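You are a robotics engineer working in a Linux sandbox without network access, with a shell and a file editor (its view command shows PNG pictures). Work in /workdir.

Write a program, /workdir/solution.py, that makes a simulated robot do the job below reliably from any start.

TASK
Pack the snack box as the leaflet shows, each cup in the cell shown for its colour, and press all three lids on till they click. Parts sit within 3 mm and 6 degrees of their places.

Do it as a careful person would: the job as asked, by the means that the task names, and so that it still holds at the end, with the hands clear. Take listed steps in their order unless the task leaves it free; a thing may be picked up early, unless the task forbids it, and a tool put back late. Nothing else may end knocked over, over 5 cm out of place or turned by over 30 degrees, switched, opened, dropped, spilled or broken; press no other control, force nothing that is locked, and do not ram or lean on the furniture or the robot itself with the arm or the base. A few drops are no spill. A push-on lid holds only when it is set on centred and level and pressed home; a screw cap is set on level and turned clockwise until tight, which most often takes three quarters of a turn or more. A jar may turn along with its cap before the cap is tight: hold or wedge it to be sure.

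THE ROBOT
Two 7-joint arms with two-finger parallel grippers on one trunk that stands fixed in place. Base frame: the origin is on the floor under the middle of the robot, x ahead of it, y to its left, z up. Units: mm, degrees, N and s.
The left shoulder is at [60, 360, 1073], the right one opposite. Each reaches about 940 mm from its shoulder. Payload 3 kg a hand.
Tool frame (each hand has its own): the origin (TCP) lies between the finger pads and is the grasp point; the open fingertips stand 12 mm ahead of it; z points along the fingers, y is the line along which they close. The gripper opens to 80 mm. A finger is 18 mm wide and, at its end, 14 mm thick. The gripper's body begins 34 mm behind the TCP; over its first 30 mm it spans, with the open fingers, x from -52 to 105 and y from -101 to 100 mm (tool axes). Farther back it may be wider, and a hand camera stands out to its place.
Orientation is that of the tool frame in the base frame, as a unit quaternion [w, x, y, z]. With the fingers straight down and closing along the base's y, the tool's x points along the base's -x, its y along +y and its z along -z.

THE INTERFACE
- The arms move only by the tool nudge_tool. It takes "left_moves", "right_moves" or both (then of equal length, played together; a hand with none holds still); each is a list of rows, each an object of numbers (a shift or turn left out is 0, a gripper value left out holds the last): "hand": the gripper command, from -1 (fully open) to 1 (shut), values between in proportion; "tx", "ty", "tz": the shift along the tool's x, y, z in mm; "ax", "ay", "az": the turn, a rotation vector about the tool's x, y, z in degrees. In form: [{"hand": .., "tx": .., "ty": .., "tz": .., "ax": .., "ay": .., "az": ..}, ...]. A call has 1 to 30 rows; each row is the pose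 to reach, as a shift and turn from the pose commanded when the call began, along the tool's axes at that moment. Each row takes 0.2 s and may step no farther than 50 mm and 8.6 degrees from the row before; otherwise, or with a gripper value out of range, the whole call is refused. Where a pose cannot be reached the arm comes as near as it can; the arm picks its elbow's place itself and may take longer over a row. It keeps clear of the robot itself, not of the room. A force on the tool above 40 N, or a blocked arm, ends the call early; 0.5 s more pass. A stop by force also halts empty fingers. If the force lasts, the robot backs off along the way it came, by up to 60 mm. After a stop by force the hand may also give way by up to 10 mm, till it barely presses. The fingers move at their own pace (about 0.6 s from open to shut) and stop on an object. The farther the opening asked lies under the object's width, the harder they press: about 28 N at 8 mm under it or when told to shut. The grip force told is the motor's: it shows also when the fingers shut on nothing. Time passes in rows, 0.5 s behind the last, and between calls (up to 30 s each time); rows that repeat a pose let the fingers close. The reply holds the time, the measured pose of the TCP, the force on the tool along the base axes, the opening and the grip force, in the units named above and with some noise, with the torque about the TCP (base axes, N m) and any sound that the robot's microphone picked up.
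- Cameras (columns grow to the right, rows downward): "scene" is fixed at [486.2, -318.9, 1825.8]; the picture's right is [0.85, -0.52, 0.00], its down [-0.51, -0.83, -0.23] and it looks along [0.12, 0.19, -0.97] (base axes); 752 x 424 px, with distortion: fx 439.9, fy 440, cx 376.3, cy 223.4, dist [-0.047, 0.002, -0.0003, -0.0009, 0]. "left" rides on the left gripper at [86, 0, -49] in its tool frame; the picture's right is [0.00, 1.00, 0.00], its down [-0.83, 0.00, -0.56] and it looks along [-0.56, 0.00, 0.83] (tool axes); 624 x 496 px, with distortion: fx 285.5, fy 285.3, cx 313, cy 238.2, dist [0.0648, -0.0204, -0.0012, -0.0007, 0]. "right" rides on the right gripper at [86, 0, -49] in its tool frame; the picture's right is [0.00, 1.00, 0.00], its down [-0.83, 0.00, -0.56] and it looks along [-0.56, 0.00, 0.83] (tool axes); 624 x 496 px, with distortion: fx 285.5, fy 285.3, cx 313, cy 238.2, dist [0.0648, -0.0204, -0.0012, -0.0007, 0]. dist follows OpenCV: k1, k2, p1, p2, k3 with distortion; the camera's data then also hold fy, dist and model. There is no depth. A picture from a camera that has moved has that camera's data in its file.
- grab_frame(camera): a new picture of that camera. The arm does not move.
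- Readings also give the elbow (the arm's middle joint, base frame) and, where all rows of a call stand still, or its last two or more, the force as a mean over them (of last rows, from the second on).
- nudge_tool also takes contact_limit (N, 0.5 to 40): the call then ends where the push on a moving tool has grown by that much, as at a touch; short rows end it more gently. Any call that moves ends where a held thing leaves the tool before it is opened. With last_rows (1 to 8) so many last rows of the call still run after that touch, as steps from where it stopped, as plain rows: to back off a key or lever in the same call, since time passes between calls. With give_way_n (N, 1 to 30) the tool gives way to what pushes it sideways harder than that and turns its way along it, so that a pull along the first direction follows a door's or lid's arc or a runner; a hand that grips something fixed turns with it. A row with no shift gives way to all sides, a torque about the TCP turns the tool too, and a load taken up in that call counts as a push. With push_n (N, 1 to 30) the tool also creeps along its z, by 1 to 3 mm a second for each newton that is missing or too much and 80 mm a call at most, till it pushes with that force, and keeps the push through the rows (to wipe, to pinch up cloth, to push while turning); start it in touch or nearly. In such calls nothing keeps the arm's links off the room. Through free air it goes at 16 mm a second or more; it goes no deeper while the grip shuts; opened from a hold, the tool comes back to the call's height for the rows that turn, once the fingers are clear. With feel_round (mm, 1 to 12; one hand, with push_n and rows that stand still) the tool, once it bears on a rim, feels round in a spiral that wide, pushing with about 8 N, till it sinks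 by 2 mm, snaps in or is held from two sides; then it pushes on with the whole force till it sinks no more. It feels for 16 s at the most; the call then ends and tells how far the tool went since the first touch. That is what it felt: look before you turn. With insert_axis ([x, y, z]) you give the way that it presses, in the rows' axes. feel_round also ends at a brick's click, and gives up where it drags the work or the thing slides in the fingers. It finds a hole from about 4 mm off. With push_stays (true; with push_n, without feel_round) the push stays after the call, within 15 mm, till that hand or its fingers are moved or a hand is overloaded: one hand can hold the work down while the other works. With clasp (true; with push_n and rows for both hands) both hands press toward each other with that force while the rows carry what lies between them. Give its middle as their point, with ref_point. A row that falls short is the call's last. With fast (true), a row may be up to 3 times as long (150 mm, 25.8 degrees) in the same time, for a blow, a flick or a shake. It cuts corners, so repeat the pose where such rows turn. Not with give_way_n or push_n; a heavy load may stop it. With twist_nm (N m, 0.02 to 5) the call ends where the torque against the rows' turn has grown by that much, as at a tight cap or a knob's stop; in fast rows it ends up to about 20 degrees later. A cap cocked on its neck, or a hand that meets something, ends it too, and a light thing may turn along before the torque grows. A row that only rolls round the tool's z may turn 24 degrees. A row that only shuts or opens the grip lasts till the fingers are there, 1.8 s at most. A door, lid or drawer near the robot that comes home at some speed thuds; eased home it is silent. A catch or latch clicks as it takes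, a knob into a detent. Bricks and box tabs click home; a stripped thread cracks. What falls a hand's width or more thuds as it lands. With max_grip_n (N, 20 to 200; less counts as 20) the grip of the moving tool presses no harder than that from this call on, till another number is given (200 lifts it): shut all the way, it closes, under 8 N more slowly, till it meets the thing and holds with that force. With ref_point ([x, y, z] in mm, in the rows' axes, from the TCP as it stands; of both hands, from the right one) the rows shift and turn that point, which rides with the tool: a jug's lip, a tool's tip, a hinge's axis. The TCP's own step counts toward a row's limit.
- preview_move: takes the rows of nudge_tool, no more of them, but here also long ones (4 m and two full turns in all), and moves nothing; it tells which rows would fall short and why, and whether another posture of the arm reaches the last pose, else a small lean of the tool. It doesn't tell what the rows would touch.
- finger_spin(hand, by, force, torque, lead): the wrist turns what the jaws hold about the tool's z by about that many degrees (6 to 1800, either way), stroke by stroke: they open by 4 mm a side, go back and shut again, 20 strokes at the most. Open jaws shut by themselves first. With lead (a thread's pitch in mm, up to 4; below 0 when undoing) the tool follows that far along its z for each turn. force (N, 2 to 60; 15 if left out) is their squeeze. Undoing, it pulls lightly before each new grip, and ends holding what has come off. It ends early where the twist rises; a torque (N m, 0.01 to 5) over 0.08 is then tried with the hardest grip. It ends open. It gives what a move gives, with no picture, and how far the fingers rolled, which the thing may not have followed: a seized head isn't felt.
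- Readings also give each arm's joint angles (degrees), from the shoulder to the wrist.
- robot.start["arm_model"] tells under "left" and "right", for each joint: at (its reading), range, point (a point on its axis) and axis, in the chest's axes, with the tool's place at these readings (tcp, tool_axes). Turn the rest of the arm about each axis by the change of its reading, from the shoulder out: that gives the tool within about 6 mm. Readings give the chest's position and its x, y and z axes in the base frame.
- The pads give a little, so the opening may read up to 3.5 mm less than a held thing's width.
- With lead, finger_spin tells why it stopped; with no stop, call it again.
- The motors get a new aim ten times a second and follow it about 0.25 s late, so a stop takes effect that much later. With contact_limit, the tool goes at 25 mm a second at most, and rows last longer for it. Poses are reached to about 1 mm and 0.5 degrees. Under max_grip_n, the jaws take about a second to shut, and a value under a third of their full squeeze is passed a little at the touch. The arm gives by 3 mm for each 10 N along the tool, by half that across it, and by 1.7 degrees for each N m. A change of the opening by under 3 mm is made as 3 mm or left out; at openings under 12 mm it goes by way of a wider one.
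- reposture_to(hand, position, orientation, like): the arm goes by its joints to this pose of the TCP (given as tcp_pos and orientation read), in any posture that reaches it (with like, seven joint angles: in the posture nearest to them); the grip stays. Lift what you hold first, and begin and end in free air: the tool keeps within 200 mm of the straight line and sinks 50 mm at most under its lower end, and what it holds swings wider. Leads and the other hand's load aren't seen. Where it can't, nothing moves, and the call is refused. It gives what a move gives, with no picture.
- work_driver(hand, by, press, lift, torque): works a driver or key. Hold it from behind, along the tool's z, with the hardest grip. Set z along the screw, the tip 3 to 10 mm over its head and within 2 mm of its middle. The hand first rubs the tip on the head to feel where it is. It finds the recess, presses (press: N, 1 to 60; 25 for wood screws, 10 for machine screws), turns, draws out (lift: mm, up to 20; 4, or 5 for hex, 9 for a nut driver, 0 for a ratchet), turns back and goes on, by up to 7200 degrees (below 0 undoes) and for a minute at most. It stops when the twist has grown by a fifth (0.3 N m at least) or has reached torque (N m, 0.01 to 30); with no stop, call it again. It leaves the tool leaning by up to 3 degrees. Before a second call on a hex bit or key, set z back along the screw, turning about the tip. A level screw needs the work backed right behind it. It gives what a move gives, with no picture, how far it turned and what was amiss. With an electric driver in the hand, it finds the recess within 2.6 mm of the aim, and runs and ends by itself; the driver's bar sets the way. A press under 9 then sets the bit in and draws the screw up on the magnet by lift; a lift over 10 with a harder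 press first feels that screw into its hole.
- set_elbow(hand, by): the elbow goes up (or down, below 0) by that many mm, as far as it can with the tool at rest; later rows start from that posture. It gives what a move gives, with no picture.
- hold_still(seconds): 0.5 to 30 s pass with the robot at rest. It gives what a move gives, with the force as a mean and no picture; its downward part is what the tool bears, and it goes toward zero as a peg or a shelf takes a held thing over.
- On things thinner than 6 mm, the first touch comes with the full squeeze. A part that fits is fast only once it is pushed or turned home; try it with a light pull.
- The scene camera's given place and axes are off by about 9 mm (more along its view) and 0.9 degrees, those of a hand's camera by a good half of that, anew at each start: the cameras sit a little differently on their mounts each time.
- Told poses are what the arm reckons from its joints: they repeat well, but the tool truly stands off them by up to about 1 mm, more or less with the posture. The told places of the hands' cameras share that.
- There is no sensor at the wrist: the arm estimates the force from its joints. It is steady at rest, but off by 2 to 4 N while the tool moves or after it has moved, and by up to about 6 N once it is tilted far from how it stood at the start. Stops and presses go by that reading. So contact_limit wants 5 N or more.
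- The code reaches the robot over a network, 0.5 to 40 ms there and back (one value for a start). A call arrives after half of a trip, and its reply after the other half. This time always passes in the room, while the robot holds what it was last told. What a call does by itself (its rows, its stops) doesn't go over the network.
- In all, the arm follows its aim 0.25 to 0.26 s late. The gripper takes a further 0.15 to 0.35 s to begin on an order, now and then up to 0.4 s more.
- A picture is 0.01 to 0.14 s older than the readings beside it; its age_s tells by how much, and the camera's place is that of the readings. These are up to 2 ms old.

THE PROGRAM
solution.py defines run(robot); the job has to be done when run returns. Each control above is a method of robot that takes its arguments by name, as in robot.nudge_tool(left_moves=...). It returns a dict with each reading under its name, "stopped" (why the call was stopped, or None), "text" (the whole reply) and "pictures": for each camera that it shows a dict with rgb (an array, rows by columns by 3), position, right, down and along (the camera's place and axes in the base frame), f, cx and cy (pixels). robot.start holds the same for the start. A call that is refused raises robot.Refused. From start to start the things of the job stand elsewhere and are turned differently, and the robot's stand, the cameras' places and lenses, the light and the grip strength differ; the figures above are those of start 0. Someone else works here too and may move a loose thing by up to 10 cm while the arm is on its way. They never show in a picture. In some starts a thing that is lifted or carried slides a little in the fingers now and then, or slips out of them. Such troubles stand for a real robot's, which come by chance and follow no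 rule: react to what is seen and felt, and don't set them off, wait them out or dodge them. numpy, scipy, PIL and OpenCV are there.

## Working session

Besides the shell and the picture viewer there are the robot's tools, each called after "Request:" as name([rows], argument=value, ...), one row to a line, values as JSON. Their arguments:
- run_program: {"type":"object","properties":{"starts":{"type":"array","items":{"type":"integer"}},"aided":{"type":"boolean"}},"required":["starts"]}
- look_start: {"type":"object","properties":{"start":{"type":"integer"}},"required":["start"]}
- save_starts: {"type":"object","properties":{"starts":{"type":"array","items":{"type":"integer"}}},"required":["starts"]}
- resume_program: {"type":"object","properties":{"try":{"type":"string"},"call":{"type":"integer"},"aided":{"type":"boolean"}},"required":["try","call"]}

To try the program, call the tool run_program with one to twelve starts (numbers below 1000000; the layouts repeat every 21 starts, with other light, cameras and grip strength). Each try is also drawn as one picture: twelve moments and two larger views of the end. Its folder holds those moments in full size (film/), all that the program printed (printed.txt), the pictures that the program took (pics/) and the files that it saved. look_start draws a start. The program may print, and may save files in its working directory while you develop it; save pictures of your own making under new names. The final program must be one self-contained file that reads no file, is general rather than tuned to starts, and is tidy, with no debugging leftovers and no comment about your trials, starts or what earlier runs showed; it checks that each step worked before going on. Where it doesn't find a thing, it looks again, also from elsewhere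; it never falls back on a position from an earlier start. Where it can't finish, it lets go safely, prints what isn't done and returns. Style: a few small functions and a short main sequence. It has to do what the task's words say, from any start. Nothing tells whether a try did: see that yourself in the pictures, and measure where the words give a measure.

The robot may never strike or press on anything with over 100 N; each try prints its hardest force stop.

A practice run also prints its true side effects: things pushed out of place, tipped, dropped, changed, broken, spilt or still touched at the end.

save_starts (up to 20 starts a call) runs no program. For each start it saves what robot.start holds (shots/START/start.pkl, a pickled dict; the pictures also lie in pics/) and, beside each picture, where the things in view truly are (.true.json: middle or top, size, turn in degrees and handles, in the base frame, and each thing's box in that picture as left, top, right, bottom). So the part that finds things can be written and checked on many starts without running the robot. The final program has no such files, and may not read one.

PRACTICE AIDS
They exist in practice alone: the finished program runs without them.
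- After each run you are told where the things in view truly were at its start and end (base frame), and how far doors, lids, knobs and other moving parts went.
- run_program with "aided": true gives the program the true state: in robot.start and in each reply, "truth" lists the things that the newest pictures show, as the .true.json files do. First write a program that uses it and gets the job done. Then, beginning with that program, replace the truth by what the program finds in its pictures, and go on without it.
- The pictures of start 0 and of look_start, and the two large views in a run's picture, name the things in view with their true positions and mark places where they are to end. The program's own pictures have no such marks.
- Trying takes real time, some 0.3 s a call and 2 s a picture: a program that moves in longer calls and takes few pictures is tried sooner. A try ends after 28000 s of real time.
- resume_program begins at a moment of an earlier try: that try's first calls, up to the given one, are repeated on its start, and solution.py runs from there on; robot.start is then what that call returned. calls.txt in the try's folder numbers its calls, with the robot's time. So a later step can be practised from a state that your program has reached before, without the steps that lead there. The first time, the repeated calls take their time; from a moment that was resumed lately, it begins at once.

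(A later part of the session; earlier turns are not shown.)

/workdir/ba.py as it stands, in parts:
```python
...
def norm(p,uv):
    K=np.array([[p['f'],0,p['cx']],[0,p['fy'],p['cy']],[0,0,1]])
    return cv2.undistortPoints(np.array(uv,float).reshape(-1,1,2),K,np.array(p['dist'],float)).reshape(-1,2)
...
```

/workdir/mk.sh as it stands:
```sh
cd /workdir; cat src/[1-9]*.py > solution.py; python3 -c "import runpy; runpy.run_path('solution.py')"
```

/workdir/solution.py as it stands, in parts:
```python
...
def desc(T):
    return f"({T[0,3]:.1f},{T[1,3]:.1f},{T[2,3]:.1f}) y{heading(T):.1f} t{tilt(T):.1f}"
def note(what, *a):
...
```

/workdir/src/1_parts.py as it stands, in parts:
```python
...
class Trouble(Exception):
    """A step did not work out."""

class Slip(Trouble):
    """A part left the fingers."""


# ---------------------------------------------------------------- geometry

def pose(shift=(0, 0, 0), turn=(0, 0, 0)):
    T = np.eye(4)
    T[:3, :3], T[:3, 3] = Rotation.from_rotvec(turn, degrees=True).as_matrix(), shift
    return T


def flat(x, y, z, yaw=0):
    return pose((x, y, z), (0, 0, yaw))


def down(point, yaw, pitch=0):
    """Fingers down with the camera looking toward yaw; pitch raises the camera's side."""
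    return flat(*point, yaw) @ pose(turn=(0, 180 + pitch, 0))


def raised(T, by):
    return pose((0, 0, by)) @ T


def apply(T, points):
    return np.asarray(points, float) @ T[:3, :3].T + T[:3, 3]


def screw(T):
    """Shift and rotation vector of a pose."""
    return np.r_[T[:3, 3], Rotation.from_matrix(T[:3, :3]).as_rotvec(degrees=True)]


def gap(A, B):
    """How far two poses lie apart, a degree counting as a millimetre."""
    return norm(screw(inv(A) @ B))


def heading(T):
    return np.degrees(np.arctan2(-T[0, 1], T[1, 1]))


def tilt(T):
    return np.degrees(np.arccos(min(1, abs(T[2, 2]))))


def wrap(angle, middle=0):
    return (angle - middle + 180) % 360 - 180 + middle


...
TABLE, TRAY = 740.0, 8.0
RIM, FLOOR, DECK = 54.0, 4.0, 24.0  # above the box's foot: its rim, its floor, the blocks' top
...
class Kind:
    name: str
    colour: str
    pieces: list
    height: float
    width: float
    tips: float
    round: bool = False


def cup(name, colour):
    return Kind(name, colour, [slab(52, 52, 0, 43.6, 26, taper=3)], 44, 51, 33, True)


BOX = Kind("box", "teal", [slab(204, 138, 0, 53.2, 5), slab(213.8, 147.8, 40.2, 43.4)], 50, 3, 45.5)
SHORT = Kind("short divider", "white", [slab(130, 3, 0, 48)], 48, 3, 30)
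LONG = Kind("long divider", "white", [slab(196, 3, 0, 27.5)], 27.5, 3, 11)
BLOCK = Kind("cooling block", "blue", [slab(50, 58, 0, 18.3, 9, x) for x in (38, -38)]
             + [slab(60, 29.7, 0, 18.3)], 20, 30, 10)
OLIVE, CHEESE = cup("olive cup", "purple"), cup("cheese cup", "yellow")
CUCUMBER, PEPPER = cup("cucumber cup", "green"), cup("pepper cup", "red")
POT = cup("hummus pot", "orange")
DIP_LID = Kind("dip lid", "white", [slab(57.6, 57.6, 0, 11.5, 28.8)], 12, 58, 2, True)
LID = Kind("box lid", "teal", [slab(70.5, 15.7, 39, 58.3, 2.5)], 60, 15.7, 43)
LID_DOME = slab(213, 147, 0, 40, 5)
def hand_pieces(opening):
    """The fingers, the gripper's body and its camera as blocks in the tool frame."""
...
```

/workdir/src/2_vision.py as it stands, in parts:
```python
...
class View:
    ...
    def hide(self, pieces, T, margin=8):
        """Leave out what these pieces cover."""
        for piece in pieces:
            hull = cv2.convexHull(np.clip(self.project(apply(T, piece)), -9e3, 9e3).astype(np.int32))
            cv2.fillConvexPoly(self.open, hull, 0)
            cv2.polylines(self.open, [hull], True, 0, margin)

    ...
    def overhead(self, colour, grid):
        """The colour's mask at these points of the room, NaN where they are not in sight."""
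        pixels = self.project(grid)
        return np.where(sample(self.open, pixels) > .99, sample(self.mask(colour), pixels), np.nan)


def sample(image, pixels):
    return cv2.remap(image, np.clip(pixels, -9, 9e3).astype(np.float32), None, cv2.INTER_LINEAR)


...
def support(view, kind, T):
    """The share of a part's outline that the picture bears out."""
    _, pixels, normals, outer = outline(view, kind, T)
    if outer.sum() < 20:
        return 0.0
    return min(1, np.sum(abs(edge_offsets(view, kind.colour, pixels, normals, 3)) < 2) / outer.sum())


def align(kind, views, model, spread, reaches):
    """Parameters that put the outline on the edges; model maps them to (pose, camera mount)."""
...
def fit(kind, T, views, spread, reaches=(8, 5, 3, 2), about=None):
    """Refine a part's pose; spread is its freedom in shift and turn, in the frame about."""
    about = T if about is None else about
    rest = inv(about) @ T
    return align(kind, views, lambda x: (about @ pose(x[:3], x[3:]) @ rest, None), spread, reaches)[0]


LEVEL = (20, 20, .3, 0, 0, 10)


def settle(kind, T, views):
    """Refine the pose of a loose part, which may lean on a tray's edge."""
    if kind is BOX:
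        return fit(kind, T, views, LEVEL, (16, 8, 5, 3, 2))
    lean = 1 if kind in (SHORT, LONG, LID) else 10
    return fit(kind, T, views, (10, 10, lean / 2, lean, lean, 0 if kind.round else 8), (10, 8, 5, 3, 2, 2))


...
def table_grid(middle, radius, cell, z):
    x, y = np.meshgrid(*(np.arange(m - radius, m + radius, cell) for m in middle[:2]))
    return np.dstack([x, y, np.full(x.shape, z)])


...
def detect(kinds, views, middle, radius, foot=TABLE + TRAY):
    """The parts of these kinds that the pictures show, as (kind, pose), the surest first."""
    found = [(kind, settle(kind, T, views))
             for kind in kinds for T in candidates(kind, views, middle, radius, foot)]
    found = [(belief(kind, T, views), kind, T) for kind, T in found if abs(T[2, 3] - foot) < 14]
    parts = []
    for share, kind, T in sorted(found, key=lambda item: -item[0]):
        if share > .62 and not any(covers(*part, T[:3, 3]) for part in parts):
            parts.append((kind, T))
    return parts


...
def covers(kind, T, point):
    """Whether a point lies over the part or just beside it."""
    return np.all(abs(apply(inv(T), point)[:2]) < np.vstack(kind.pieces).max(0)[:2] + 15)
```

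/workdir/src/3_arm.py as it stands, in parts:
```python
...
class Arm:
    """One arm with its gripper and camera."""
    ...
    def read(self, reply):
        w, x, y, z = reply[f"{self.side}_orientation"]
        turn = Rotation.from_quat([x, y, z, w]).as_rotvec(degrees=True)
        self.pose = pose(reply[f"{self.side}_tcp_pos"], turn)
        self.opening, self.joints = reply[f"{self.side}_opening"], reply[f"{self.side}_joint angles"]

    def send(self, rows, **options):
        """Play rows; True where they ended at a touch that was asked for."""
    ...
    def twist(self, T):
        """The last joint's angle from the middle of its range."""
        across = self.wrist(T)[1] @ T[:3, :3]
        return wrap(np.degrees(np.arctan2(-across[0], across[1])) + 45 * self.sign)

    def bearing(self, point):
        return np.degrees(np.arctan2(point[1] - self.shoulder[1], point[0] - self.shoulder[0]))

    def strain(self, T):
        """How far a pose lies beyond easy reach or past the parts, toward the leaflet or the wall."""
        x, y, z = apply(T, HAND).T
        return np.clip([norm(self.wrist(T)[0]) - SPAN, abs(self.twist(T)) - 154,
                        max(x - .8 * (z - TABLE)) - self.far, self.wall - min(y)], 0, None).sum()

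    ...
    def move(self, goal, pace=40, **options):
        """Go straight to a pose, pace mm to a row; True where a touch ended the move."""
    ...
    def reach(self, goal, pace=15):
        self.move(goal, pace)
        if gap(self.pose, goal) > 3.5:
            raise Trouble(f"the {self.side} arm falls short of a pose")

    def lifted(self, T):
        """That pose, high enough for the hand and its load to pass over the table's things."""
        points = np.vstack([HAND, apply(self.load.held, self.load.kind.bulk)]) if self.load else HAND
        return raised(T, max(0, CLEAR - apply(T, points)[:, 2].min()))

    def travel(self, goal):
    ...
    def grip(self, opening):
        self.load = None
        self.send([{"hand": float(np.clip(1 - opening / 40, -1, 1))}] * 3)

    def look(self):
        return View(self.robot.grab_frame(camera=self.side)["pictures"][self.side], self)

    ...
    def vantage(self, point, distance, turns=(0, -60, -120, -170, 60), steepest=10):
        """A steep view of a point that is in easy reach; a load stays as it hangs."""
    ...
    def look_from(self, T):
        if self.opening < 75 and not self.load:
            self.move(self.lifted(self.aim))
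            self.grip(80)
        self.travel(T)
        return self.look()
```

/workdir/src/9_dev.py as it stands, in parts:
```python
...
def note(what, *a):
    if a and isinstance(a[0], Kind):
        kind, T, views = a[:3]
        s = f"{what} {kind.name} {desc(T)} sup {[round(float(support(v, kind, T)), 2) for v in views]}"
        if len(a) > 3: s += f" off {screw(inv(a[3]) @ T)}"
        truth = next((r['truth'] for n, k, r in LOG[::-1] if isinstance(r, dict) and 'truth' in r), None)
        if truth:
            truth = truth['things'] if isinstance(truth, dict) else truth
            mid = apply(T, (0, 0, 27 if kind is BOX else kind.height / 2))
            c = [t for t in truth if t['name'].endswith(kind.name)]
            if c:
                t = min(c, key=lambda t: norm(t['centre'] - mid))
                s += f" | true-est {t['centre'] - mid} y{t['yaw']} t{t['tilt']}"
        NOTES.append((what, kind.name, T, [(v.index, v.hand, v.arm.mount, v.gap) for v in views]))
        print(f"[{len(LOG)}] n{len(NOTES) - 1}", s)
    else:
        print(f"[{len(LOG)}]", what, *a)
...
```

View /workdir/tmp/a.jpg

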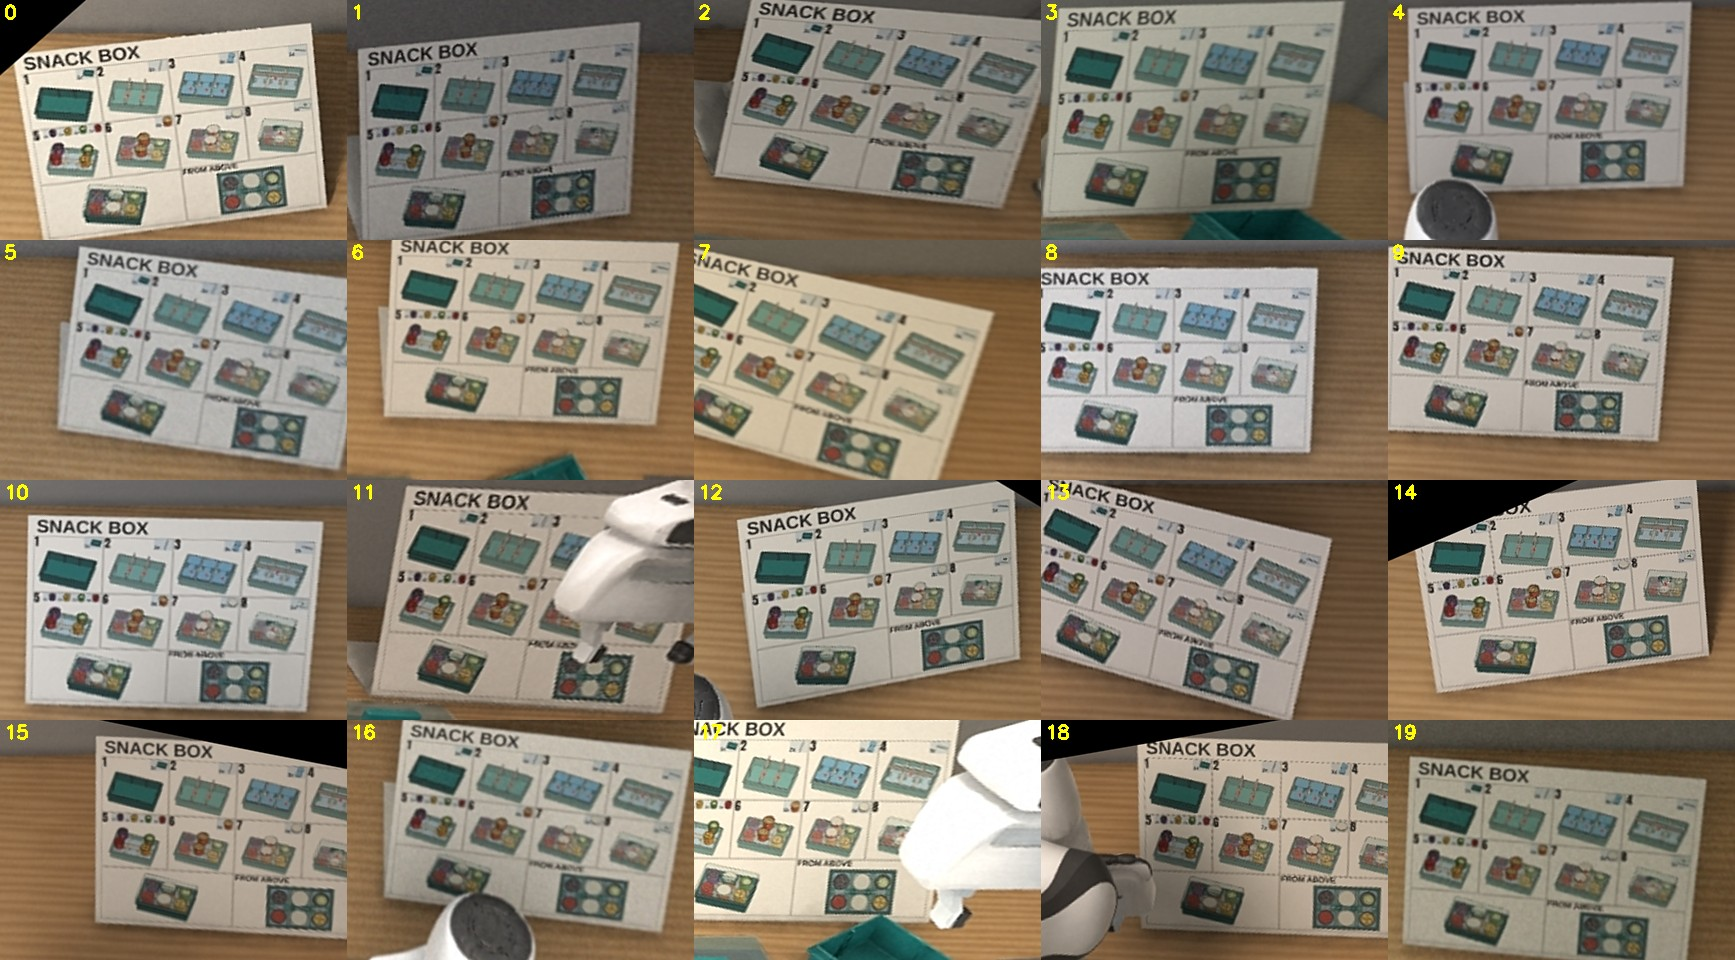

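```bash
cd /workdir && python3 - <<'E'
p='src/1_parts.py'; s=open(p).read()
s=s.replace('''    round: bool = False

''','''    round: bool = False

    @property
    def body(self):
        return self.pieces + [LID_DOME] * (self is LID)

''',1)
s=s.replace('''class Slip(Trouble):
    """A part left the fingers."""
''','''class Slip(Trouble):
    """A part left the fingers."""


class Lost(Exception):
    """The job cannot go on."""
''')
open(p,'w').write(s)
p='src/3_arm.py'; s=open(p).read()
s=s.replace("apply(self.load.held, self.load.kind.bulk)","apply(self.load.held, np.vstack(self.load.kind.body))").replace("- 154,","- 150,")
open(p,'w').write(s)
p='src/2_vision.py'; s=open(p).read()
s=s.replace('''LEVEL = (20, 20, .3, 0, 0, 10)


''','')
s=s.replace("return fit(kind, T, views, LEVEL, (16, 8, 5, 3, 2))","return fit(kind, T, views, (20, 20, .3 if views[0].arm.calibrated else 15, 0, 0, 10), (16, 16, 8, 5, 3, 2))")
s=s.replace("for kind, T in found if abs(T[2, 3] - foot) < 14]","for kind, T in found\n             if kind is BOX or abs(T[2, 3] - foot) < 14]")
open(p,'w').write(s)
E
cat > src/4_table.py <<'E'

# ---------------------------------------------------------------- the table

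LOOSE = (SHORT, LONG, BLOCK, OLIVE, CHEESE, CUCUMBER, PEPPER, POT, DIP_LID, LID)


class Bench:
    """Both arms and what they have found out about the table."""

    def __init__(self, robot):
        self.left, self.right = self.arms = Arm(robot, "left"), Arm(robot, "right")
        self.box, self.looker, self.loose, self.packed = None, None, [], []

    def home(self, arm):
        y = 0 if self.box is None else self.box[1, 3]
        return down((540, y + 340 * arm.sign, TABLE + 230), -90 * arm.sign)

    def use(self, arm):
        """Take the other arm out of this one's way."""
        other = self.left if arm is self.right else self.right
        if (self.home(other)[1, 3] - other.pose[1, 3]) * other.sign > 30:
            other.travel(self.home(other))
        return arm

    def arm_for(self, point):
        return self.use(self.left if point[1] > self.box[1, 3] else self.right)

    def things(self):
        return [(BOX, self.box)] + self.loose + [(step.kind, self.box @ step.slot) for step in self.packed]

    def in_box(self, T):
        return np.all(abs(apply(inv(self.box), T[:3, 3])[:2]) < (112, 79))

    def forget(self, kind, T):
        self.loose = [(k, other) for k, other in self.loose
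                      if k.colour != kind.colour or not covers(kind, T, other[:3, 3])]


def box_shift(bench, view):
    """Where the picture shows the box, if that is close to where it stood."""
    T = fit(BOX, bench.box, [view], (3, 3, 0, 0, 0, 2))
    note("box", BOX, T, [view], bench.box)
    return T if view.arm.calibrated and support(view, BOX, T) > .55 else None


def find_box(bench, arm):
    """Look for the box where it was last seen, then from farther away."""
    spots = [(650, 0, 380), (520, 0, 380), (780, 0, 380), (650, 150 * arm.sign, 380)]
    if bench.box is not None:
        spots.insert(0, (*bench.box[:2, 3], 230))
    for x, y, distance in spots:
        view = arm.look_from(arm.vantage(np.array([x, y, TABLE + 40]), distance))
        T = None if bench.box is None else box_shift(bench, view)
        for T in [T] if T is not None else [T for _, T in detect([BOX], [view], (x, y), 350, TABLE)]:
            ahead = -90 if bench.box is None else heading(bench.box)
            level = TABLE if bench.box is None else bench.box[2, 3]
            bench.box = flat(*T[:2, 3], level, heading(T) + 180 * (abs(wrap(heading(T) - ahead)) > 90))
            bench.looker = arm
            note("found", BOX, bench.box, [view])
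            return view
    raise Lost("the box is not to be seen")


def calibrate(bench, arm):
    """Find how the camera sits on the hand from several views of the box."""
    told = arm.mount
    for _ in range(3):
        find_box(bench, bench.use(arm))
        middle = apply(bench.box, (0, 0, 40))
        aside = apply(flat(0, 0, 0, arm.bearing(middle)), (0, 100, 0))
        views = [arm.look_from(arm.vantage(middle + side * aside, distance, [turn], slant))
                 for turn, slant, distance, side in (
                     (60, 20, 210, 0), (0, 34, 300, 0), (0, 20, 250, 1), (0, 20, 250, -1),
                     (0, 4, 190, 0), (-60, 20, 210, 0), (-120, 14, 230, 0), (-170, 20, 210, 0))]
        box, arm.mount = align(
            BOX, views, lambda x: (flat(*bench.box[:2, 3], TABLE, heading(bench.box)) @ flat(*x[:4]),
                                   told @ pose(x[4:7], x[7:])),
            (15, 15, 1, 3, 6, 6, 12, 1, 1, 1), (30, 20, 12, 8, 5, 3, 2, 2))
        note("calib", BOX, box, views)
        if min(support(view, BOX, box) for view in views) > .6:
            bench.box, arm.calibrated = box, True
            return
        arm.mount = told
    raise Lost(f"the {arm.side} camera's pictures of the box do not agree")


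def survey(bench, arm, middle):
    """Pictures of this arm's side of the table."""
    bench.use(arm)
    return [arm.look_from(arm.vantage(np.array([middle[0] + x, middle[1] + y * arm.sign, TABLE]), 330, [0]))
            for x, y in ((-80, 220), (-60, 340), (120, 340), (100, 220))]


def take_stock(bench, arm, views, middle):
    """Note the loose parts that the pictures of this arm's side show."""
    bench.loose = [(kind, T) for kind, T in bench.loose if (T[1, 3] - middle[1]) * arm.sign < 0]
    for kind, T in detect(LOOSE, views, middle + (30, 290 * arm.sign), 380):
        if not bench.in_box(T) and on_table(views, T):
            bench.forget(kind, T)
            bench.loose.append((kind, T))
    note("loose", [(k.name, desc(T)) for k, T in bench.loose])


def on_table(views, T):
    """Whether the table's top shows on most sides of a pose."""
    grid = table_grid(T[:2, 3], 300, 10, TABLE)
    wood = np.nan_to_num([view.overhead("wood", grid) for view in views]).mean(0) > .3
    hull = cv2.convexHull(grid[wood][:, :2].astype(np.float32)) if wood.sum() > 2 else None
    return hull is not None and cv2.pointPolygonTest(hull, tuple(T[:2, 3]), True) > -20


# ---------------------------------------------------------------- making the box reachable

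def overreach(bench, box):
    """How far the box's cells lie beyond the reach of upright hands."""
    cells = apply(box, list(product((-67, 67), (-34, 34), [0])))
    return max(0, max(norm((cells - arm.shoulder)[:, :2], axis=1).max() for arm in bench.arms) - 775)


def free_place(bench, views):
    """The nearest pose of the box, on bare table, at which both arms reach all its cells."""
    grid = table_grid(bench.box[:2, 3], 450, 5, TABLE)
    seen = np.nan_to_num([view.overhead("wood", grid) for view in views]).max(0)
    under_box = np.all(abs(apply(inv(bench.box), grid)[..., :2]) < (122, 89), axis=2)
    taken = cv2.medianBlur(((seen < .5) & ~under_box).astype(np.float32), 3)
    foot = np.array(list(product(np.linspace(-116, 116, 30), np.linspace(-83, 83, 22), [0])))

    def cost(step):
        stages = [pose((step[0] * part, step[1] * part, 0)) @ bench.box @ flat(0, 0, 0, step[2] * part)
                  for part in (.5, 1)]
        blocked = sum(sample(taken, (apply(T, foot) - grid[0, 0])[None, :, :2] / 5).sum() for T in stages)
        return overreach(bench, stages[1]) + 1.5 * blocked + .15 * norm(step[:2]) + .4 * abs(step[2])

    x, y, turn = min(product(range(-250, 30, 10), range(-120, 121, 10), (-24, -12, 0, 12, 24)), key=cost)
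    return pose((x, y, 0)) @ bench.box @ flat(0, 0, 0, turn)


def bring_box(bench, goal):
    """Slide the box to a pose, holding it by its wall."""
    holds = [down((x, y, BOX.tips + 12), yaw + flip) for flip in (0, 180)
             for x, y, yaw in ((0, 67.5, 0), (0, -67.5, 0), (100.5, 30, 90), (-100.5, -30, 90),
                               (100.5, -30, 90), (-100.5, 30, 90))]

    def cost(choice):
        arm, grasp = choice
        return sum(10 * arm.strain(raised(T @ grasp, 30)) + abs(arm.twist(T @ grasp)) / 30
                   + (T @ grasp)[0, 3] / 30 + abs(grasp[0, 3]) / 30 for T in (bench.box, goal))

    arm, grasp = min(product(bench.arms, holds), key=cost)
    find_box(bench, bench.use(arm))
    arm.travel(raised(bench.box @ grasp, 30))
    arm.grip(34)
    if not arm.move(bench.box @ grasp, 6, contact_limit=7):
        arm.grip(0)
        arm.move(raised(goal @ grasp, .5), 10, contact_limit=12)
        bench.box = flat(*(arm.pose @ inv(grasp))[:2, 3], bench.box[2, 3], heading(arm.pose @ inv(grasp)))
        arm.grip(24)
    arm.move(raised(arm.aim, 40))
    find_box(bench, arm)


def prepare(bench):
    """Find the box and the parts, bring the box within reach and calibrate the cameras on it."""
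    first = find_box(bench, bench.use(bench.left))
    middle = bench.box[:2, 3]
    views = {arm: survey(bench, arm, middle) for arm in bench.arms}
    goal = free_place(bench, [first] + views[bench.left] + views[bench.right])
    note("bring", desc(bench.box), overreach(bench, bench.box), desc(goal), overreach(bench, goal))
    for _ in range(3):
        if overreach(bench, bench.box) - overreach(bench, goal) > 12:
            bring_box(bench, goal)
    for arm in bench.arms:
        calibrate(bench, arm)
        take_stock(bench, arm, views[arm], middle)
    x, y, _ = np.transpose([T[:3, 3] for _, T in bench.things()])
    for arm in bench.arms:
        arm.far, arm.wall = max(x) + 60, min(y) - 110
E
cat > src/5_job.py <<'E'

# ---------------------------------------------------------------- picking and placing

@dataclass
class Load:
    """A part in the fingers: its pose in the tool frame, as gripped and as the camera saw it."""
    kind: Kind
    width: float
    held: np.ndarray
    seen: np.ndarray


@dataclass(eq=False)
class Step:
    """A part, its place in the box's frame, and from how far above that it is let go."""
    kind: Kind
    slot: np.ndarray
    drop: float = 1


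def top_edges(kind):
    rings = [piece[len(piece) // 2:] for piece in kind.body]
    return np.vstack([np.linspace(a, b, 1 + int(norm(a - b) / 4), endpoint=False)
                      for ring in rings for a, b in zip(ring, np.roll(ring, 1, axis=0))])


def room(arm, hand, opening, obstacles):
    """The least distance of the hand and the wrist from the obstacles, negative where they hit one."""
    hub, axis = arm.wrist(hand)
    offsets = obstacles - arm.shoulder - hub
    along = offsets @ axis
    wrist = np.maximum(norm(offsets - np.outer(along, axis), axis=1) - 60, abs(along - 37) - 100).min()
    points = apply(inv(hand), obstacles[norm(obstacles - hand[:3, 3], axis=1) < 160])
    return min(np.maximum(piece.min(0) - points, points - piece.max(0)).max(1).min(initial=wrist)
               for piece in hand_pieces(opening))


def upright(T):
    return T if tilt(T) > 4 else flat(*T[:3, 3], heading(T))


def hold(kind, pitch=0):
    """The hand's pose on a part that it holds."""
    a = np.radians(pitch)
    return down((-16 * (kind is LONG), 0, kind.tips + 12 * np.cos(a) + 9 * abs(np.sin(a))), 0, pitch)


def plan_drop(arm, kind, held, place):
    """What the best turn of the part in its place costs, and that turn."""
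    def cost(turn):
        hand = place @ turn @ inv(held)
        return 3 * arm.strain(hand) + abs(wrap(heading(hand) - arm.bearing(hand[:3, 3]))) / 30

    best = min((flat(0, 0, 0, turn) for turn in ((45, 135, 225, 315) if kind.round else (0, 180))), key=cost)
    return cost(best), best


def plan_grasp(bench, arm, step, T):
    """The turn of the part's frame and the hold that leave the hand most room."""
    kind = step.kind
    obstacles = np.vstack([apply(at, top_edges(other)) for other, at in bench.things() if at is not T])
    holds = {pitch: hold(kind, pitch) for pitch in (range(0, 45, 5) if kind.round else range(0, 25, 5))}
    drops = {pitch: plan_drop(arm, kind, inv(grasp), bench.box @ step.slot)[0] for pitch, grasp in holds.items()}

    def cost(choice):
        turn, pitch = choice
        hand = upright(T) @ flat(0, 0, 0, turn) @ holds[pitch]
        return (4 * arm.strain(hand) + .3 * abs(pitch) + drops[pitch]
                + 3 * max(0, 6 - room(arm, hand, kind.width + 16, obstacles))
                + 15 * abs(hand[2, 1]) + 15 * max(0, -hand[2, 0]) + abs(arm.twist(hand)) / 90)

    turn, pitch = min(product(range(0, 360, 10 if kind.round else 180), holds), key=cost)
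    note("grasp", turn, pitch, round(cost((turn, pitch))))
    return flat(0, 0, 0, turn), holds[pitch]


def search(bench, kind, point):
    """Look for a part from three sides of the point where it was lost."""
    arm = bench.arm_for(point)
    views = [arm.look_from(arm.vantage(np.array([*point[:2], TABLE + 20]), 280, [turn], 15))
             for turn in (50, 0, -60)]
    note("search", kind, flat(*point[:2], TABLE), views)
    for k, T in detect([k for k in LOOSE if k.colour == kind.colour], views, point[:2], 250):
        if not bench.in_box(T):
            bench.forget(k, T)
            bench.loose.append((k, T))


def locate(bench, kind):
    """The arm that is to fetch a part of this kind, its view of it and the part's pose."""
    guesses = [T for k, T in bench.loose if k is kind]
    if not guesses:
        raise Lost(f"no {kind.name} is to be seen")
    guess = min(guesses, key=lambda T: norm(T[:2, 3] - bench.box[:2, 3]))
    arm = bench.arm_for(guess[:3, 3])
    if bench.looker is not arm:
        find_box(bench, arm)
    view = arm.look_from(arm.vantage(apply(guess, (0, 0, kind.height)), 200))
    bench.forget(kind, guess)
    T = settle(kind, guess, [view])
    note("locate", kind, T, [view], guess)
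    if support(view, kind, T) < .62:
        search(bench, kind, guess[:3, 3])
        raise Trouble(f"the {kind.name} is no longer where it was")
    bench.loose.append((kind, T))
    return arm, view, T


def in_hand(arm, view, kind, held):
    """The part's pose in the tool frame as the camera shows it."""
    spread = (4, .7, 4, 2, 8, 0) if kind.round else (3, .4, 3, .4, 3, .4)
    T = fit(kind, arm.pose @ held, [view], spread, (20, 12, 8, 5, 3, 2, 2), about=arm.pose)
    note("held", kind, T, [view], arm.pose @ held)
    return inv(arm.pose) @ T


def pick(bench, step):
    """Take the step's part; gives the arm that holds it."""
    kind = step.kind
    arm, first, T = locate(bench, kind)
    turn, grasp = plan_grasp(bench, arm, step, T)
    arm.travel(raised(upright(T) @ turn @ grasp, 55))
    views = [first, arm.look()]
    T = settle(kind, T, views)
    note("pick", kind, T, views)
    if min(support(view, kind, T) for view in views) < .55:
        raise Trouble(f"the {kind.name} is no longer where it was")
    goal = upright(T) @ turn @ grasp
    arm.grip(kind.width + 16)
    arm.reach(raised(goal, 24))
    if arm.move(goal, 6, contact_limit=7):
        raise Trouble(f"the fingers met something at the {kind.name}")
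    arm.grip(kind.width - 9)
    if abs(arm.opening - kind.width) > 4 or arm.opening < 1.2:
        raise Trouble(f"the fingers missed the {kind.name}")
    bench.forget(kind, T)
    arm.load = Load(kind, arm.opening, inv(grasp), in_hand(arm, arm.look(), kind, inv(grasp)))
    return arm


def place(bench, arm, step):
    kind, load = step.kind, arm.load
    slot = step.slot @ plan_drop(arm, kind, load.held, bench.box @ step.slot)[1]
    hover = (RIM + 22 if kind.round or kind is LID else RIM + 10) - slot[2, 3]
    arm.travel(raised(bench.box @ slot @ inv(load.held), hover))
    view = arm.look()
    slide = in_hand(arm, view, kind, load.seen) @ inv(load.seen)
    note("slide", screw(slide))
    held = slide @ load.held if kind.round and norm(screw(slide)[:3]) > 2 else load.held
    view.hide(kind.pieces, arm.pose @ held)
    T = box_shift(bench, view)
    if T is None or gap(T, bench.box) > 3:
        find_box(bench, arm)
        arm.travel(raised(bench.box @ slot @ inv(held), hover))
    arm.clicked = False
    for x, y in ((0, 0), (2, 0), (-2, 0), (0, 2), (0, -2), (4, 0), (-4, 0)):
        goal = bench.box @ slot @ pose((x, y, step.drop)) @ inv(held)
        arm.reach(raised(goal, hover - step.drop - 5))
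        arm.move(goal, 5, contact_limit=7)
        note("short by", screw(inv(goal) @ arm.pose))
        if arm.pose[2, 3] - goal[2, 3] < 7:
            break
    arm.look()
    arm.grip(kind.width + (6 if kind is BLOCK else 9))
    arm.move(raised(arm.aim, 45), 15)


def press(bench, arm, step):
    T = down(apply(bench.box @ step.slot, (0, 0, step.kind.height + 12)), heading(arm.pose))
    arm.grip(0)
    arm.reach(raised(T, 14))
    arm.move(raised(T, -4), 1, contact_limit=5)
    for force in (10, 14, 18, 23, 30):
        note("press", force, arm.clicked, arm.pose[2, 3] - T[2, 3])
        if not arm.clicked:
            arm.send([{}] * 6, push_n=force)
    arm.move(raised(T, 30), 15)


def check(bench, arm, step):
    kind, slot = step.kind, step.slot
    view = arm.look_from(arm.vantage(apply(bench.box @ slot, (0, 0, kind.height)), 200, steepest=0))
    T = box_shift(bench, view)
    if T is not None:
        bench.box, bench.looker = T, arm
    elif kind is not LID:
        view = find_box(bench, arm)
    T = fit(kind, bench.box @ slot, [view], (3, 3, .5, .5, .5, 3), (8, 5, 3, 2))
    note("after", kind, T, [view], bench.box @ slot)
    if kind is POT:
        next(later for later in STEPS if later.kind is DIP_LID and later.slot[1, 3] * slot[1, 3] > 0
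             ).slot[:2, 3] = (inv(bench.box) @ T)[:2, 3]


def pack(bench, step):
    for _ in range(5):
        try:
            arm = pick(bench, step)
            place(bench, arm, step)
            if step.kind in (DIP_LID, LID):
                press(bench, arm, step)
            bench.packed.append(step)
            return check(bench, arm, step)
        except Lost as trouble:
            print("LOST", trouble)
            return
        except Trouble as trouble:
            print("TROUBLE", step.kind.name, trouble)
            for arm in bench.arms:
                if isinstance(trouble, Slip) and arm.load:
                    arm.load = None
                    arm.look()
                    search(bench, step.kind, arm.pose[:3, 3])
                elif arm.opening < 75:
                    arm.grip(min(80, arm.opening + 9))


STEPS = ([Step(SHORT, flat(x, 0, FLOOR, 90)) for x in (33, -33)]
         + [Step(BLOCK, flat(x, 0, FLOOR, 90), drop) for x, drop in ((-66.3, 42), (0, 24), (66.3, 42))]
         + [Step(LONG, flat(0, 0, DECK))]
         + [Step(kind, flat(x, y, DECK)) for kind, x, y in (
             (OLIVE, -66.3, 33.3), (CHEESE, 66.3, -33.3), (CUCUMBER, 66.3, 33.3), (PEPPER, -66.3, -33.3),
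             (POT, 0, 33.3), (POT, 0, -33.3))]
         + [Step(DIP_LID, flat(0, y, DECK + 36), 2) for y in (33.3, -33.3)]
         + [Step(LID, flat(0, 0, 45), 2)])


def run(robot):
    bench = Bench(robot)
    prepare(bench)
    for step in STEPS:
        pack(bench, step)
    for arm in bench.arms:
        arm.travel(bench.home(arm))
E
sh mk.sh; python3 -m pyflakes solution.py 2>&1 | head
```

```text
python3.13: No module named pyflakes
```

Request:
run_program(starts=[19], aided=true)

```text
start 19: the program ran to its end; ended at 697 s after 485 calls; force stops 0; side effects: snack top is still touched; picture: runs/009_start19/film.png
truly, at the start (base frame, mm): snack box middle [811.0, 60.0, 767.0], turned -97.0 degrees; cooling block middle [667.0, 430.0, 758.0], turned -92.0 degrees; cooling block middle [664.0, 342.0, 758.0], turned -92.0 degrees; cooling block middle [640.0, 240.0, 758.0], turned -77.0 degrees; short divider middle [660.0, -145.0, 772.0], turned 0.0 degrees; short divider middle [660.0, -185.0, 772.0], turned 0.0 degrees; long divider middle [700.0, -105.0, 762.0], turned 0.0 degrees; pepper cup middle [706.0, -330.0, 770.0], turned -90.0 degrees; cucumber cup middle [622.0, -247.0, 770.0], turned -90.0 degrees; cheese cup middle [706.0, -247.0, 770.0], turned -90.0 degrees; olive cup middle [570.0, -346.0, 767.0], turned 19.0 degrees; hummus pot middle [790.0, -247.0, 770.0], turned -90.0 degrees; hummus pot middle [790.0, -330.0, 770.0], turned -90.0 degrees; dip lid middle [918.0, -245.0, 753.0], turned 66.0 degrees; dip lid middle [899.0, -335.0, 754.0], turned 70.0 degrees; snack box lid middle [836.0, 336.0, 778.0], turned -92.0 degrees
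truly, at the end (base frame, mm): snack box middle [637.0, 48.0, 767.0], turned -96.0 degrees; cooling block middle [631.0, -17.0, 754.0], turned -97.0 degrees; cooling block middle [637.0, 48.0, 754.0], turned -96.0 degrees; cooling block middle [644.0, 113.0, 754.0], turned -97.0 degrees; short divider middle [634.0, 16.0, 768.0], turned -6.0 degrees; short divider middle [641.0, 81.0, 768.0], turned -6.0 degrees; long divider middle [638.0, 48.0, 778.0], turned -96.0 degrees; pepper cup middle [611.0, 118.0, 786.0], turned -101.0 degrees; cucumber cup middle [664.0, -22.0, 786.0], turned -111.0 degrees; cheese cup middle [597.0, -15.0, 786.0], turned -111.0 degrees; olive cup middle [679.0, 111.0, 786.0], turned -123.0 degrees; hummus pot middle [672.0, 42.0, 786.0], turned -101.0 degrees; hummus pot middle [605.0, 52.0, 786.0], turned -101.0 degrees; dip lid middle [672.0, 42.0, 805.0], turned -176.0 degrees; dip lid middle [604.0, 52.0, 806.0], turned -41.0 degrees; snack box lid middle [540.0, 389.0, 947.0], turned -90.0 degrees
```

```bash
cd /workdir && cat > pr.sh <<'E'
grep -v '^ *$' runs/$1/printed.txt | cut -c1-${2:-210}
E
sh pr.sh 009_start19 | grep -v -e ' box box ' -e ' press ' -e ' loose ' -e ' held ' -e ' locate ' -e 'TOUCH' | sed 's/true-est/T/; s/short by/sb/' | cut -c1-170 | tail -90
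```

```text
[78] grasp 0 0 2
   [80] right t129.3 {'hand': 'right', 'by': 100} [660.6, -145.2, 844.5] F [0.5, 0.2, 0.2] open 80.0 0.0 right hand out of reach, approached as far as the arm can: row 1
[82] n12 pick short divider (660.8,-145.6,747.3) y0.2 t0.6 sup [1.0, 1.0] | T [-0.8  0.8  0.7] y0.0 t0
[91] slide [-0.6  0.  -0.3 -0.   0.4 -0.1]
[93] sb [ 0.4  0.5 -0.1 -0.  -0.2 -0.1]
[100] n17 after short divider (631.7,14.3,742.7) y-6.2 t0.1 sup [1.0] off [-0.8 -0.1  0.  -0.1 -0.   0.2] | T [ 1.3 -0.3  1.3] y-6.0 t0
[102] grasp 0 0 2
[104] n19 pick short divider (660.0,-184.7,748.3) y0.2 t0.8 sup [0.99, 1.0] | T [-0.1  0.  -0.3] y0.0 t0
[113] slide [-0.   0.  -0.6 -0.   0.7 -0.1]
[115] sb [-0.5 -0.1 -0.7  0.1 -0.1  0.3]
[123] n24 after short divider (641.3,79.1,742.7) y-6.0 t0.0 sup [1.0] off [-0.1 -0.   0.  -0.  -0.   0.3] | T [-0.3 -0.1  1.3] y-6.0 t0
[126] n26 found box (636.8,48.2,738.7) y-96.1 t0.0 sup [0.68] | T [ 0.2 -1.2  1.3] y-96.0 t0
[128] grasp 0 0 1
[132] n28 pick cooling block (640.2,239.6,750.1) y13.6 t0.3 sup [1.0, 1.0] | T [-0.1  0.4 -2.1] y-77.0 t0
[141] slide [ 0.  0. -0.  0. -0.  0.]
[150] n36 found box (636.6,47.7,738.7) y-96.3 t0.0 sup [0.69] | T [ 0.4 -0.7  1.3] y-96.0 t0
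[154] sb [-0.1 -0.3  0.5 -0.  -0.1 -0.1]
[161] n38 after cooling block (645.2,113.0,743.0) y-6.5 t0.2 sup [0.81] off [-0.4 -1.2  0.3 -0.1 -0.2 -0.5] | T [-1.1 -0.   1. ] y-97.0 t0
[163] grasp 0 0 1
[166] n40 pick cooling block (663.9,342.1,749.8) y-1.8 t0.5 sup [1.0, 1.0] | T [ 0.1 -0.1 -1.8] y-92.0 t0
[175] slide [ 0.   0.  -0.1 -0.   0.1 -0. ]
[184] n48 found box (636.4,48.4,738.7) y-96.2 t0.0 sup [0.7] | T [ 0.6 -1.4  1.3] y-96.0 t0
[188] sb [-0.7 -0.3 -0.2  0.   0.2  0.1]
[195] n50 after cooling block (637.8,48.0,743.2) y-6.5 t0.1 sup [0.65] off [-0.   2.1  0.5 -0.  -0.1 -0.2] | T [-0.8 -0.   0.8] y-96.0 t0
[197] grasp 0 0 1
[200] n52 pick cooling block (666.8,430.2,749.7) y-1.7 t0.3 sup [1.0, 1.0] | T [ 0.2 -0.1 -1.7] y-92.0 t0
[209] slide [ 0.2  0.2 -0.5 -0.1  0.4  0.1]
[218] n60 found box (637.5,49.0,738.7) y-96.3 t0.0 sup [0.7] | T [-0.5 -1.   1.3] y-96.0 t0
[222] sb [-0.  -0.1 -0.2 -0.1 -0.1  0.2]
[229] n62 after cooling block (631.2,-16.6,743.0) y-6.3 t0.1 sup [0.72] off [ 0.9  1.2  0.3 -0.1 -0.1 -0.1] | T [-1.2 -0.4  1. ] y-97.0 t0
[232] n64 found box (637.7,47.8,738.7) y-96.4 t0.0 sup [0.99] | T [-0.7  0.2  1.3] y-96.0 t0
[234] grasp 180 0 3
   [236] right t339.9 {'hand': 'right', 'by': 100} [717.1, -103.2, 825.1] F [-0.1, -0.7, -0.4] open 80.0 0.1 right hand out of reach, approached as far as the arm can: ro
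[238] n66 pick long divider (700.7,-103.5,746.2) y0.1 t3.6 sup [1.0, 1.0] | T [-1.  -0.7  2.1] y0.0 t0
[247] slide [ 0.1 -0.   0.1 -0.   0.4 -0.2]
[249] sb [-0.   0.  -0.  -0.2  0.   0.1]
[256] n71 after long divider (638.1,47.6,762.8) y-96.3 t0.0 sup [1.0] off [-0.1 -0.   0.1  0.   0.  -0.1] | T [-1.1  0.4  1.5] y-96.0 t0
   [257] right t368.6 {'hand': 'right', 'by': 100} [556.6, -327.2, 907.6] F [0.7, 2.4, 0.0] open 79.7 0.1 right hand out of reach, approached as far as the arm can: row 1
[259] grasp 180 0 2
[261] n73 pick olive cup (575.2,-345.5,744.9) y0.2 t13.7 sup [0.9, 0.99] | T [-0.  -0.4  0.7] y19.0 t15
[271] slide [-1.2  0.7 -0.7  0.3  2.6 -0. ]
[273] sb [-0.7 -1.3 -0.5  0.1  0.   0.3]
[280] n78 after olive cup (679.7,110.5,763.2) y-96.4 t0.0 sup [1.0] off [-1.   1.1  0.5 -0.  -0.  -0. ] | T [-0.7  0.5  0.8] y-123.0 t0
[282] grasp 60 0 0
[284] n80 pick cheese cup (706.7,-246.5,747.3) y-0.1 t0.8 sup [0.99, 0.98] | T [-0.5 -0.3  0.7] y-90.0 t0
[293] slide [ 1.2 -0.3  0.2 -0.5 -1.9 -0. ]
[295] sb [ 0.6  0.6 -0.5 -0.1 -0.1  0.2]
[302] n85 after cheese cup (596.8,-15.4,763.2) y-96.4 t0.0 sup [1.0] off [ 0.9 -1.3  0.5  0.   0.   0. ] | T [-0.8  0.4  0.8] y-111.0 t0
   [303] right t434.8 {'hand': 'right', 'by': 100} [630.1, -227.4, 912.3] F [1.3, 1.4, 0.9] open 80.0 0.1 right hand out of reach, approached as far as the arm can: row 1
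[305] grasp 60 0 0
[307] n87 pick cucumber cup (622.5,-246.2,747.4) y-0.0 t1.4 sup [1.0, 1.0] | T [-0.3 -0.3  0.7] y-90.0 t0
[316] slide [-1.2  0.3 -0.8  0.5  3.  -0. ]
[318] sb [-0.2  0.1 -0.5  0.1 -0.2 -0.2]
[325] n92 after cucumber cup (663.6,-22.6,763.2) y-96.4 t0.0 sup [1.0] off [ 0.5  1.2  0.5 -0.   0.   0. ] | T [0.4 0.6 0.8] y-111.0 t0
   [326] right t464.2 {'hand': 'right', 'by': 100} [715.9, -311.6, 910.6] F [3.1, -0.8, -1.0] open 80.0 0.2 right hand out of reach, approached as far as the arm can: row
[328] grasp 50 0 0
[330] n94 pick pepper cup (706.9,-329.4,747.1) y-0.0 t1.8 sup [1.0, 0.95] | T [-0.5 -0.   0.9] y-90.0 t0
[339] slide [-1.7 -0.1 -2.1  0.   6.3  0. ]
[341] sb [-0.8  0.3 -3.2  0.1  0.2  0.1]
[349] n99 after pepper cup (611.5,117.9,763.2) y-96.1 t0.0 sup [1.0] off [-0.8 -1.2  0.5  0.  -0.  -0. ] | T [-0.5  0.1  0.8] y-101.0 t0
[351] grasp 50 0 0
[353] n101 pick hummus pot (791.0,-246.3,747.4) y-0.0 t1.7 sup [1.0, 0.94] | T [-0.7  0.9  0.6] y-90.0 t0
[362] slide [ 0.4  0.4 -0.1  0.4 -0.2  0. ]
[364] sb [ 0.2 -0.1  0.7  0.3 -0.  -0.1]
[371] n106 after hummus pot (670.9,43.9,763.2) y-96.3 t0.0 sup [1.0] off [ 0.2  0.3  0.5 -0.   0.  -0. ] | T [-0.9  0.1  0.8] y-101.0 t0
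[373] grasp 50 0 0
[375] n108 pick hummus pot (790.9,-329.6,746.8) y-0.0 t0.7 sup [1.0, 0.97] | T [-0.6  0.6  1.2] y-90.0 t0
[384] slide [ 0.3  0.3 -0.   0.1 -0.3  0. ]
[386] sb [-0.5 -0.   0.1 -0.   0.1  0.2]
[393] n113 after hummus pot (604.6,50.8,763.2) y-96.4 t0.0 sup [1.0] off [-0.  -0.5  0.5  0.   0.  -0. ] | T [-0.6  1.2  0.8] y-101.0 t0
   [394] right t564.9 {'hand': 'right', 'by': 100} [899.6, -243.0, 873.4] F [0.6, 1.4, 1.3] open 80.0 0.0 right hand out of reach, approached as far as the arm can: row 1
[396] grasp 190 40 58
[399] n115 pick dip lid (917.1,-244.2,746.6) y0.0 t13.4 sup [1.0, 1.0] | T [-0.5  0.2  0.6] y66.0 t15
[409] slide [ 0.1  0.2  0.2  0.5 -0.3  0. ]
[411] sb [ 0.3  0.4 -0.4  0.  -0.  -0. ]
   [419] right t601.6 {'push_n': 18} [673.2, 43.9, 822.7] F [-2.8, -2.2, 16.6] open 0.0 27.3 heard: snap
[426] n120 after dip lid (673.1,42.3,798.9) y-96.4 t0.0 sup [1.0] off [ 1.   2.1  0.2 -0.   0.  -0. ] | T [-1.1 -0.3  0.1] y-176.0 t0
[428] grasp 150 20 7
[431] n122 pick dip lid (898.8,-334.3,746.4) y0.0 t1.8 sup [1.0, 1.0] | T [0.3 0.1 1.6] y70.0 t0
[441] slide [ 0.   0.1 -0.2 -0.   0.3 -0. ]
[443] sb [-0.7 -0.3 -0.6 -0.   0.1  0.3]
[454] n127 after dip lid (604.5,51.9,799.2) y-96.3 t0.0 sup [1.0] off [-0.3  0.3  0.5 -0.   0.   0.1] | T [-0.5  0.1  0.8] y-41.0 t0
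   [455] right t658.4 {'hand': 'right', 'by': 100} [541.0, -292.2, 970.5] F [0.7, 0.4, 1.8] open 79.7 0.1 right hand out of reach, approached as far as the arm can: row 1
[458] n129 found box (637.1,48.6,738.7) y-96.3 t0.0 sup [0.68] | T [-0.1 -0.6  1.3] y-96.0 t0
[460] grasp 0 0 3
[462] n131 pick box lid (836.9,335.9,747.4) y-91.7 t1.1 sup [0.95, 1.0] | T [-0.3  0.3  0.6] y-92.0 t0
[471] slide [-0.4 -0.1  0.3 -0.  -0.4  0.2]
LOST the box is not to be seen
   [484] right t697.2 {'hand': 'right', 'by': 100} [540.3, -291.2, 970.6] F [2.4, -2.4, -1.0] open 79.7 0.0 right hand out of reach, approached as far as the arm can: row
cpu 25.936296206 
```

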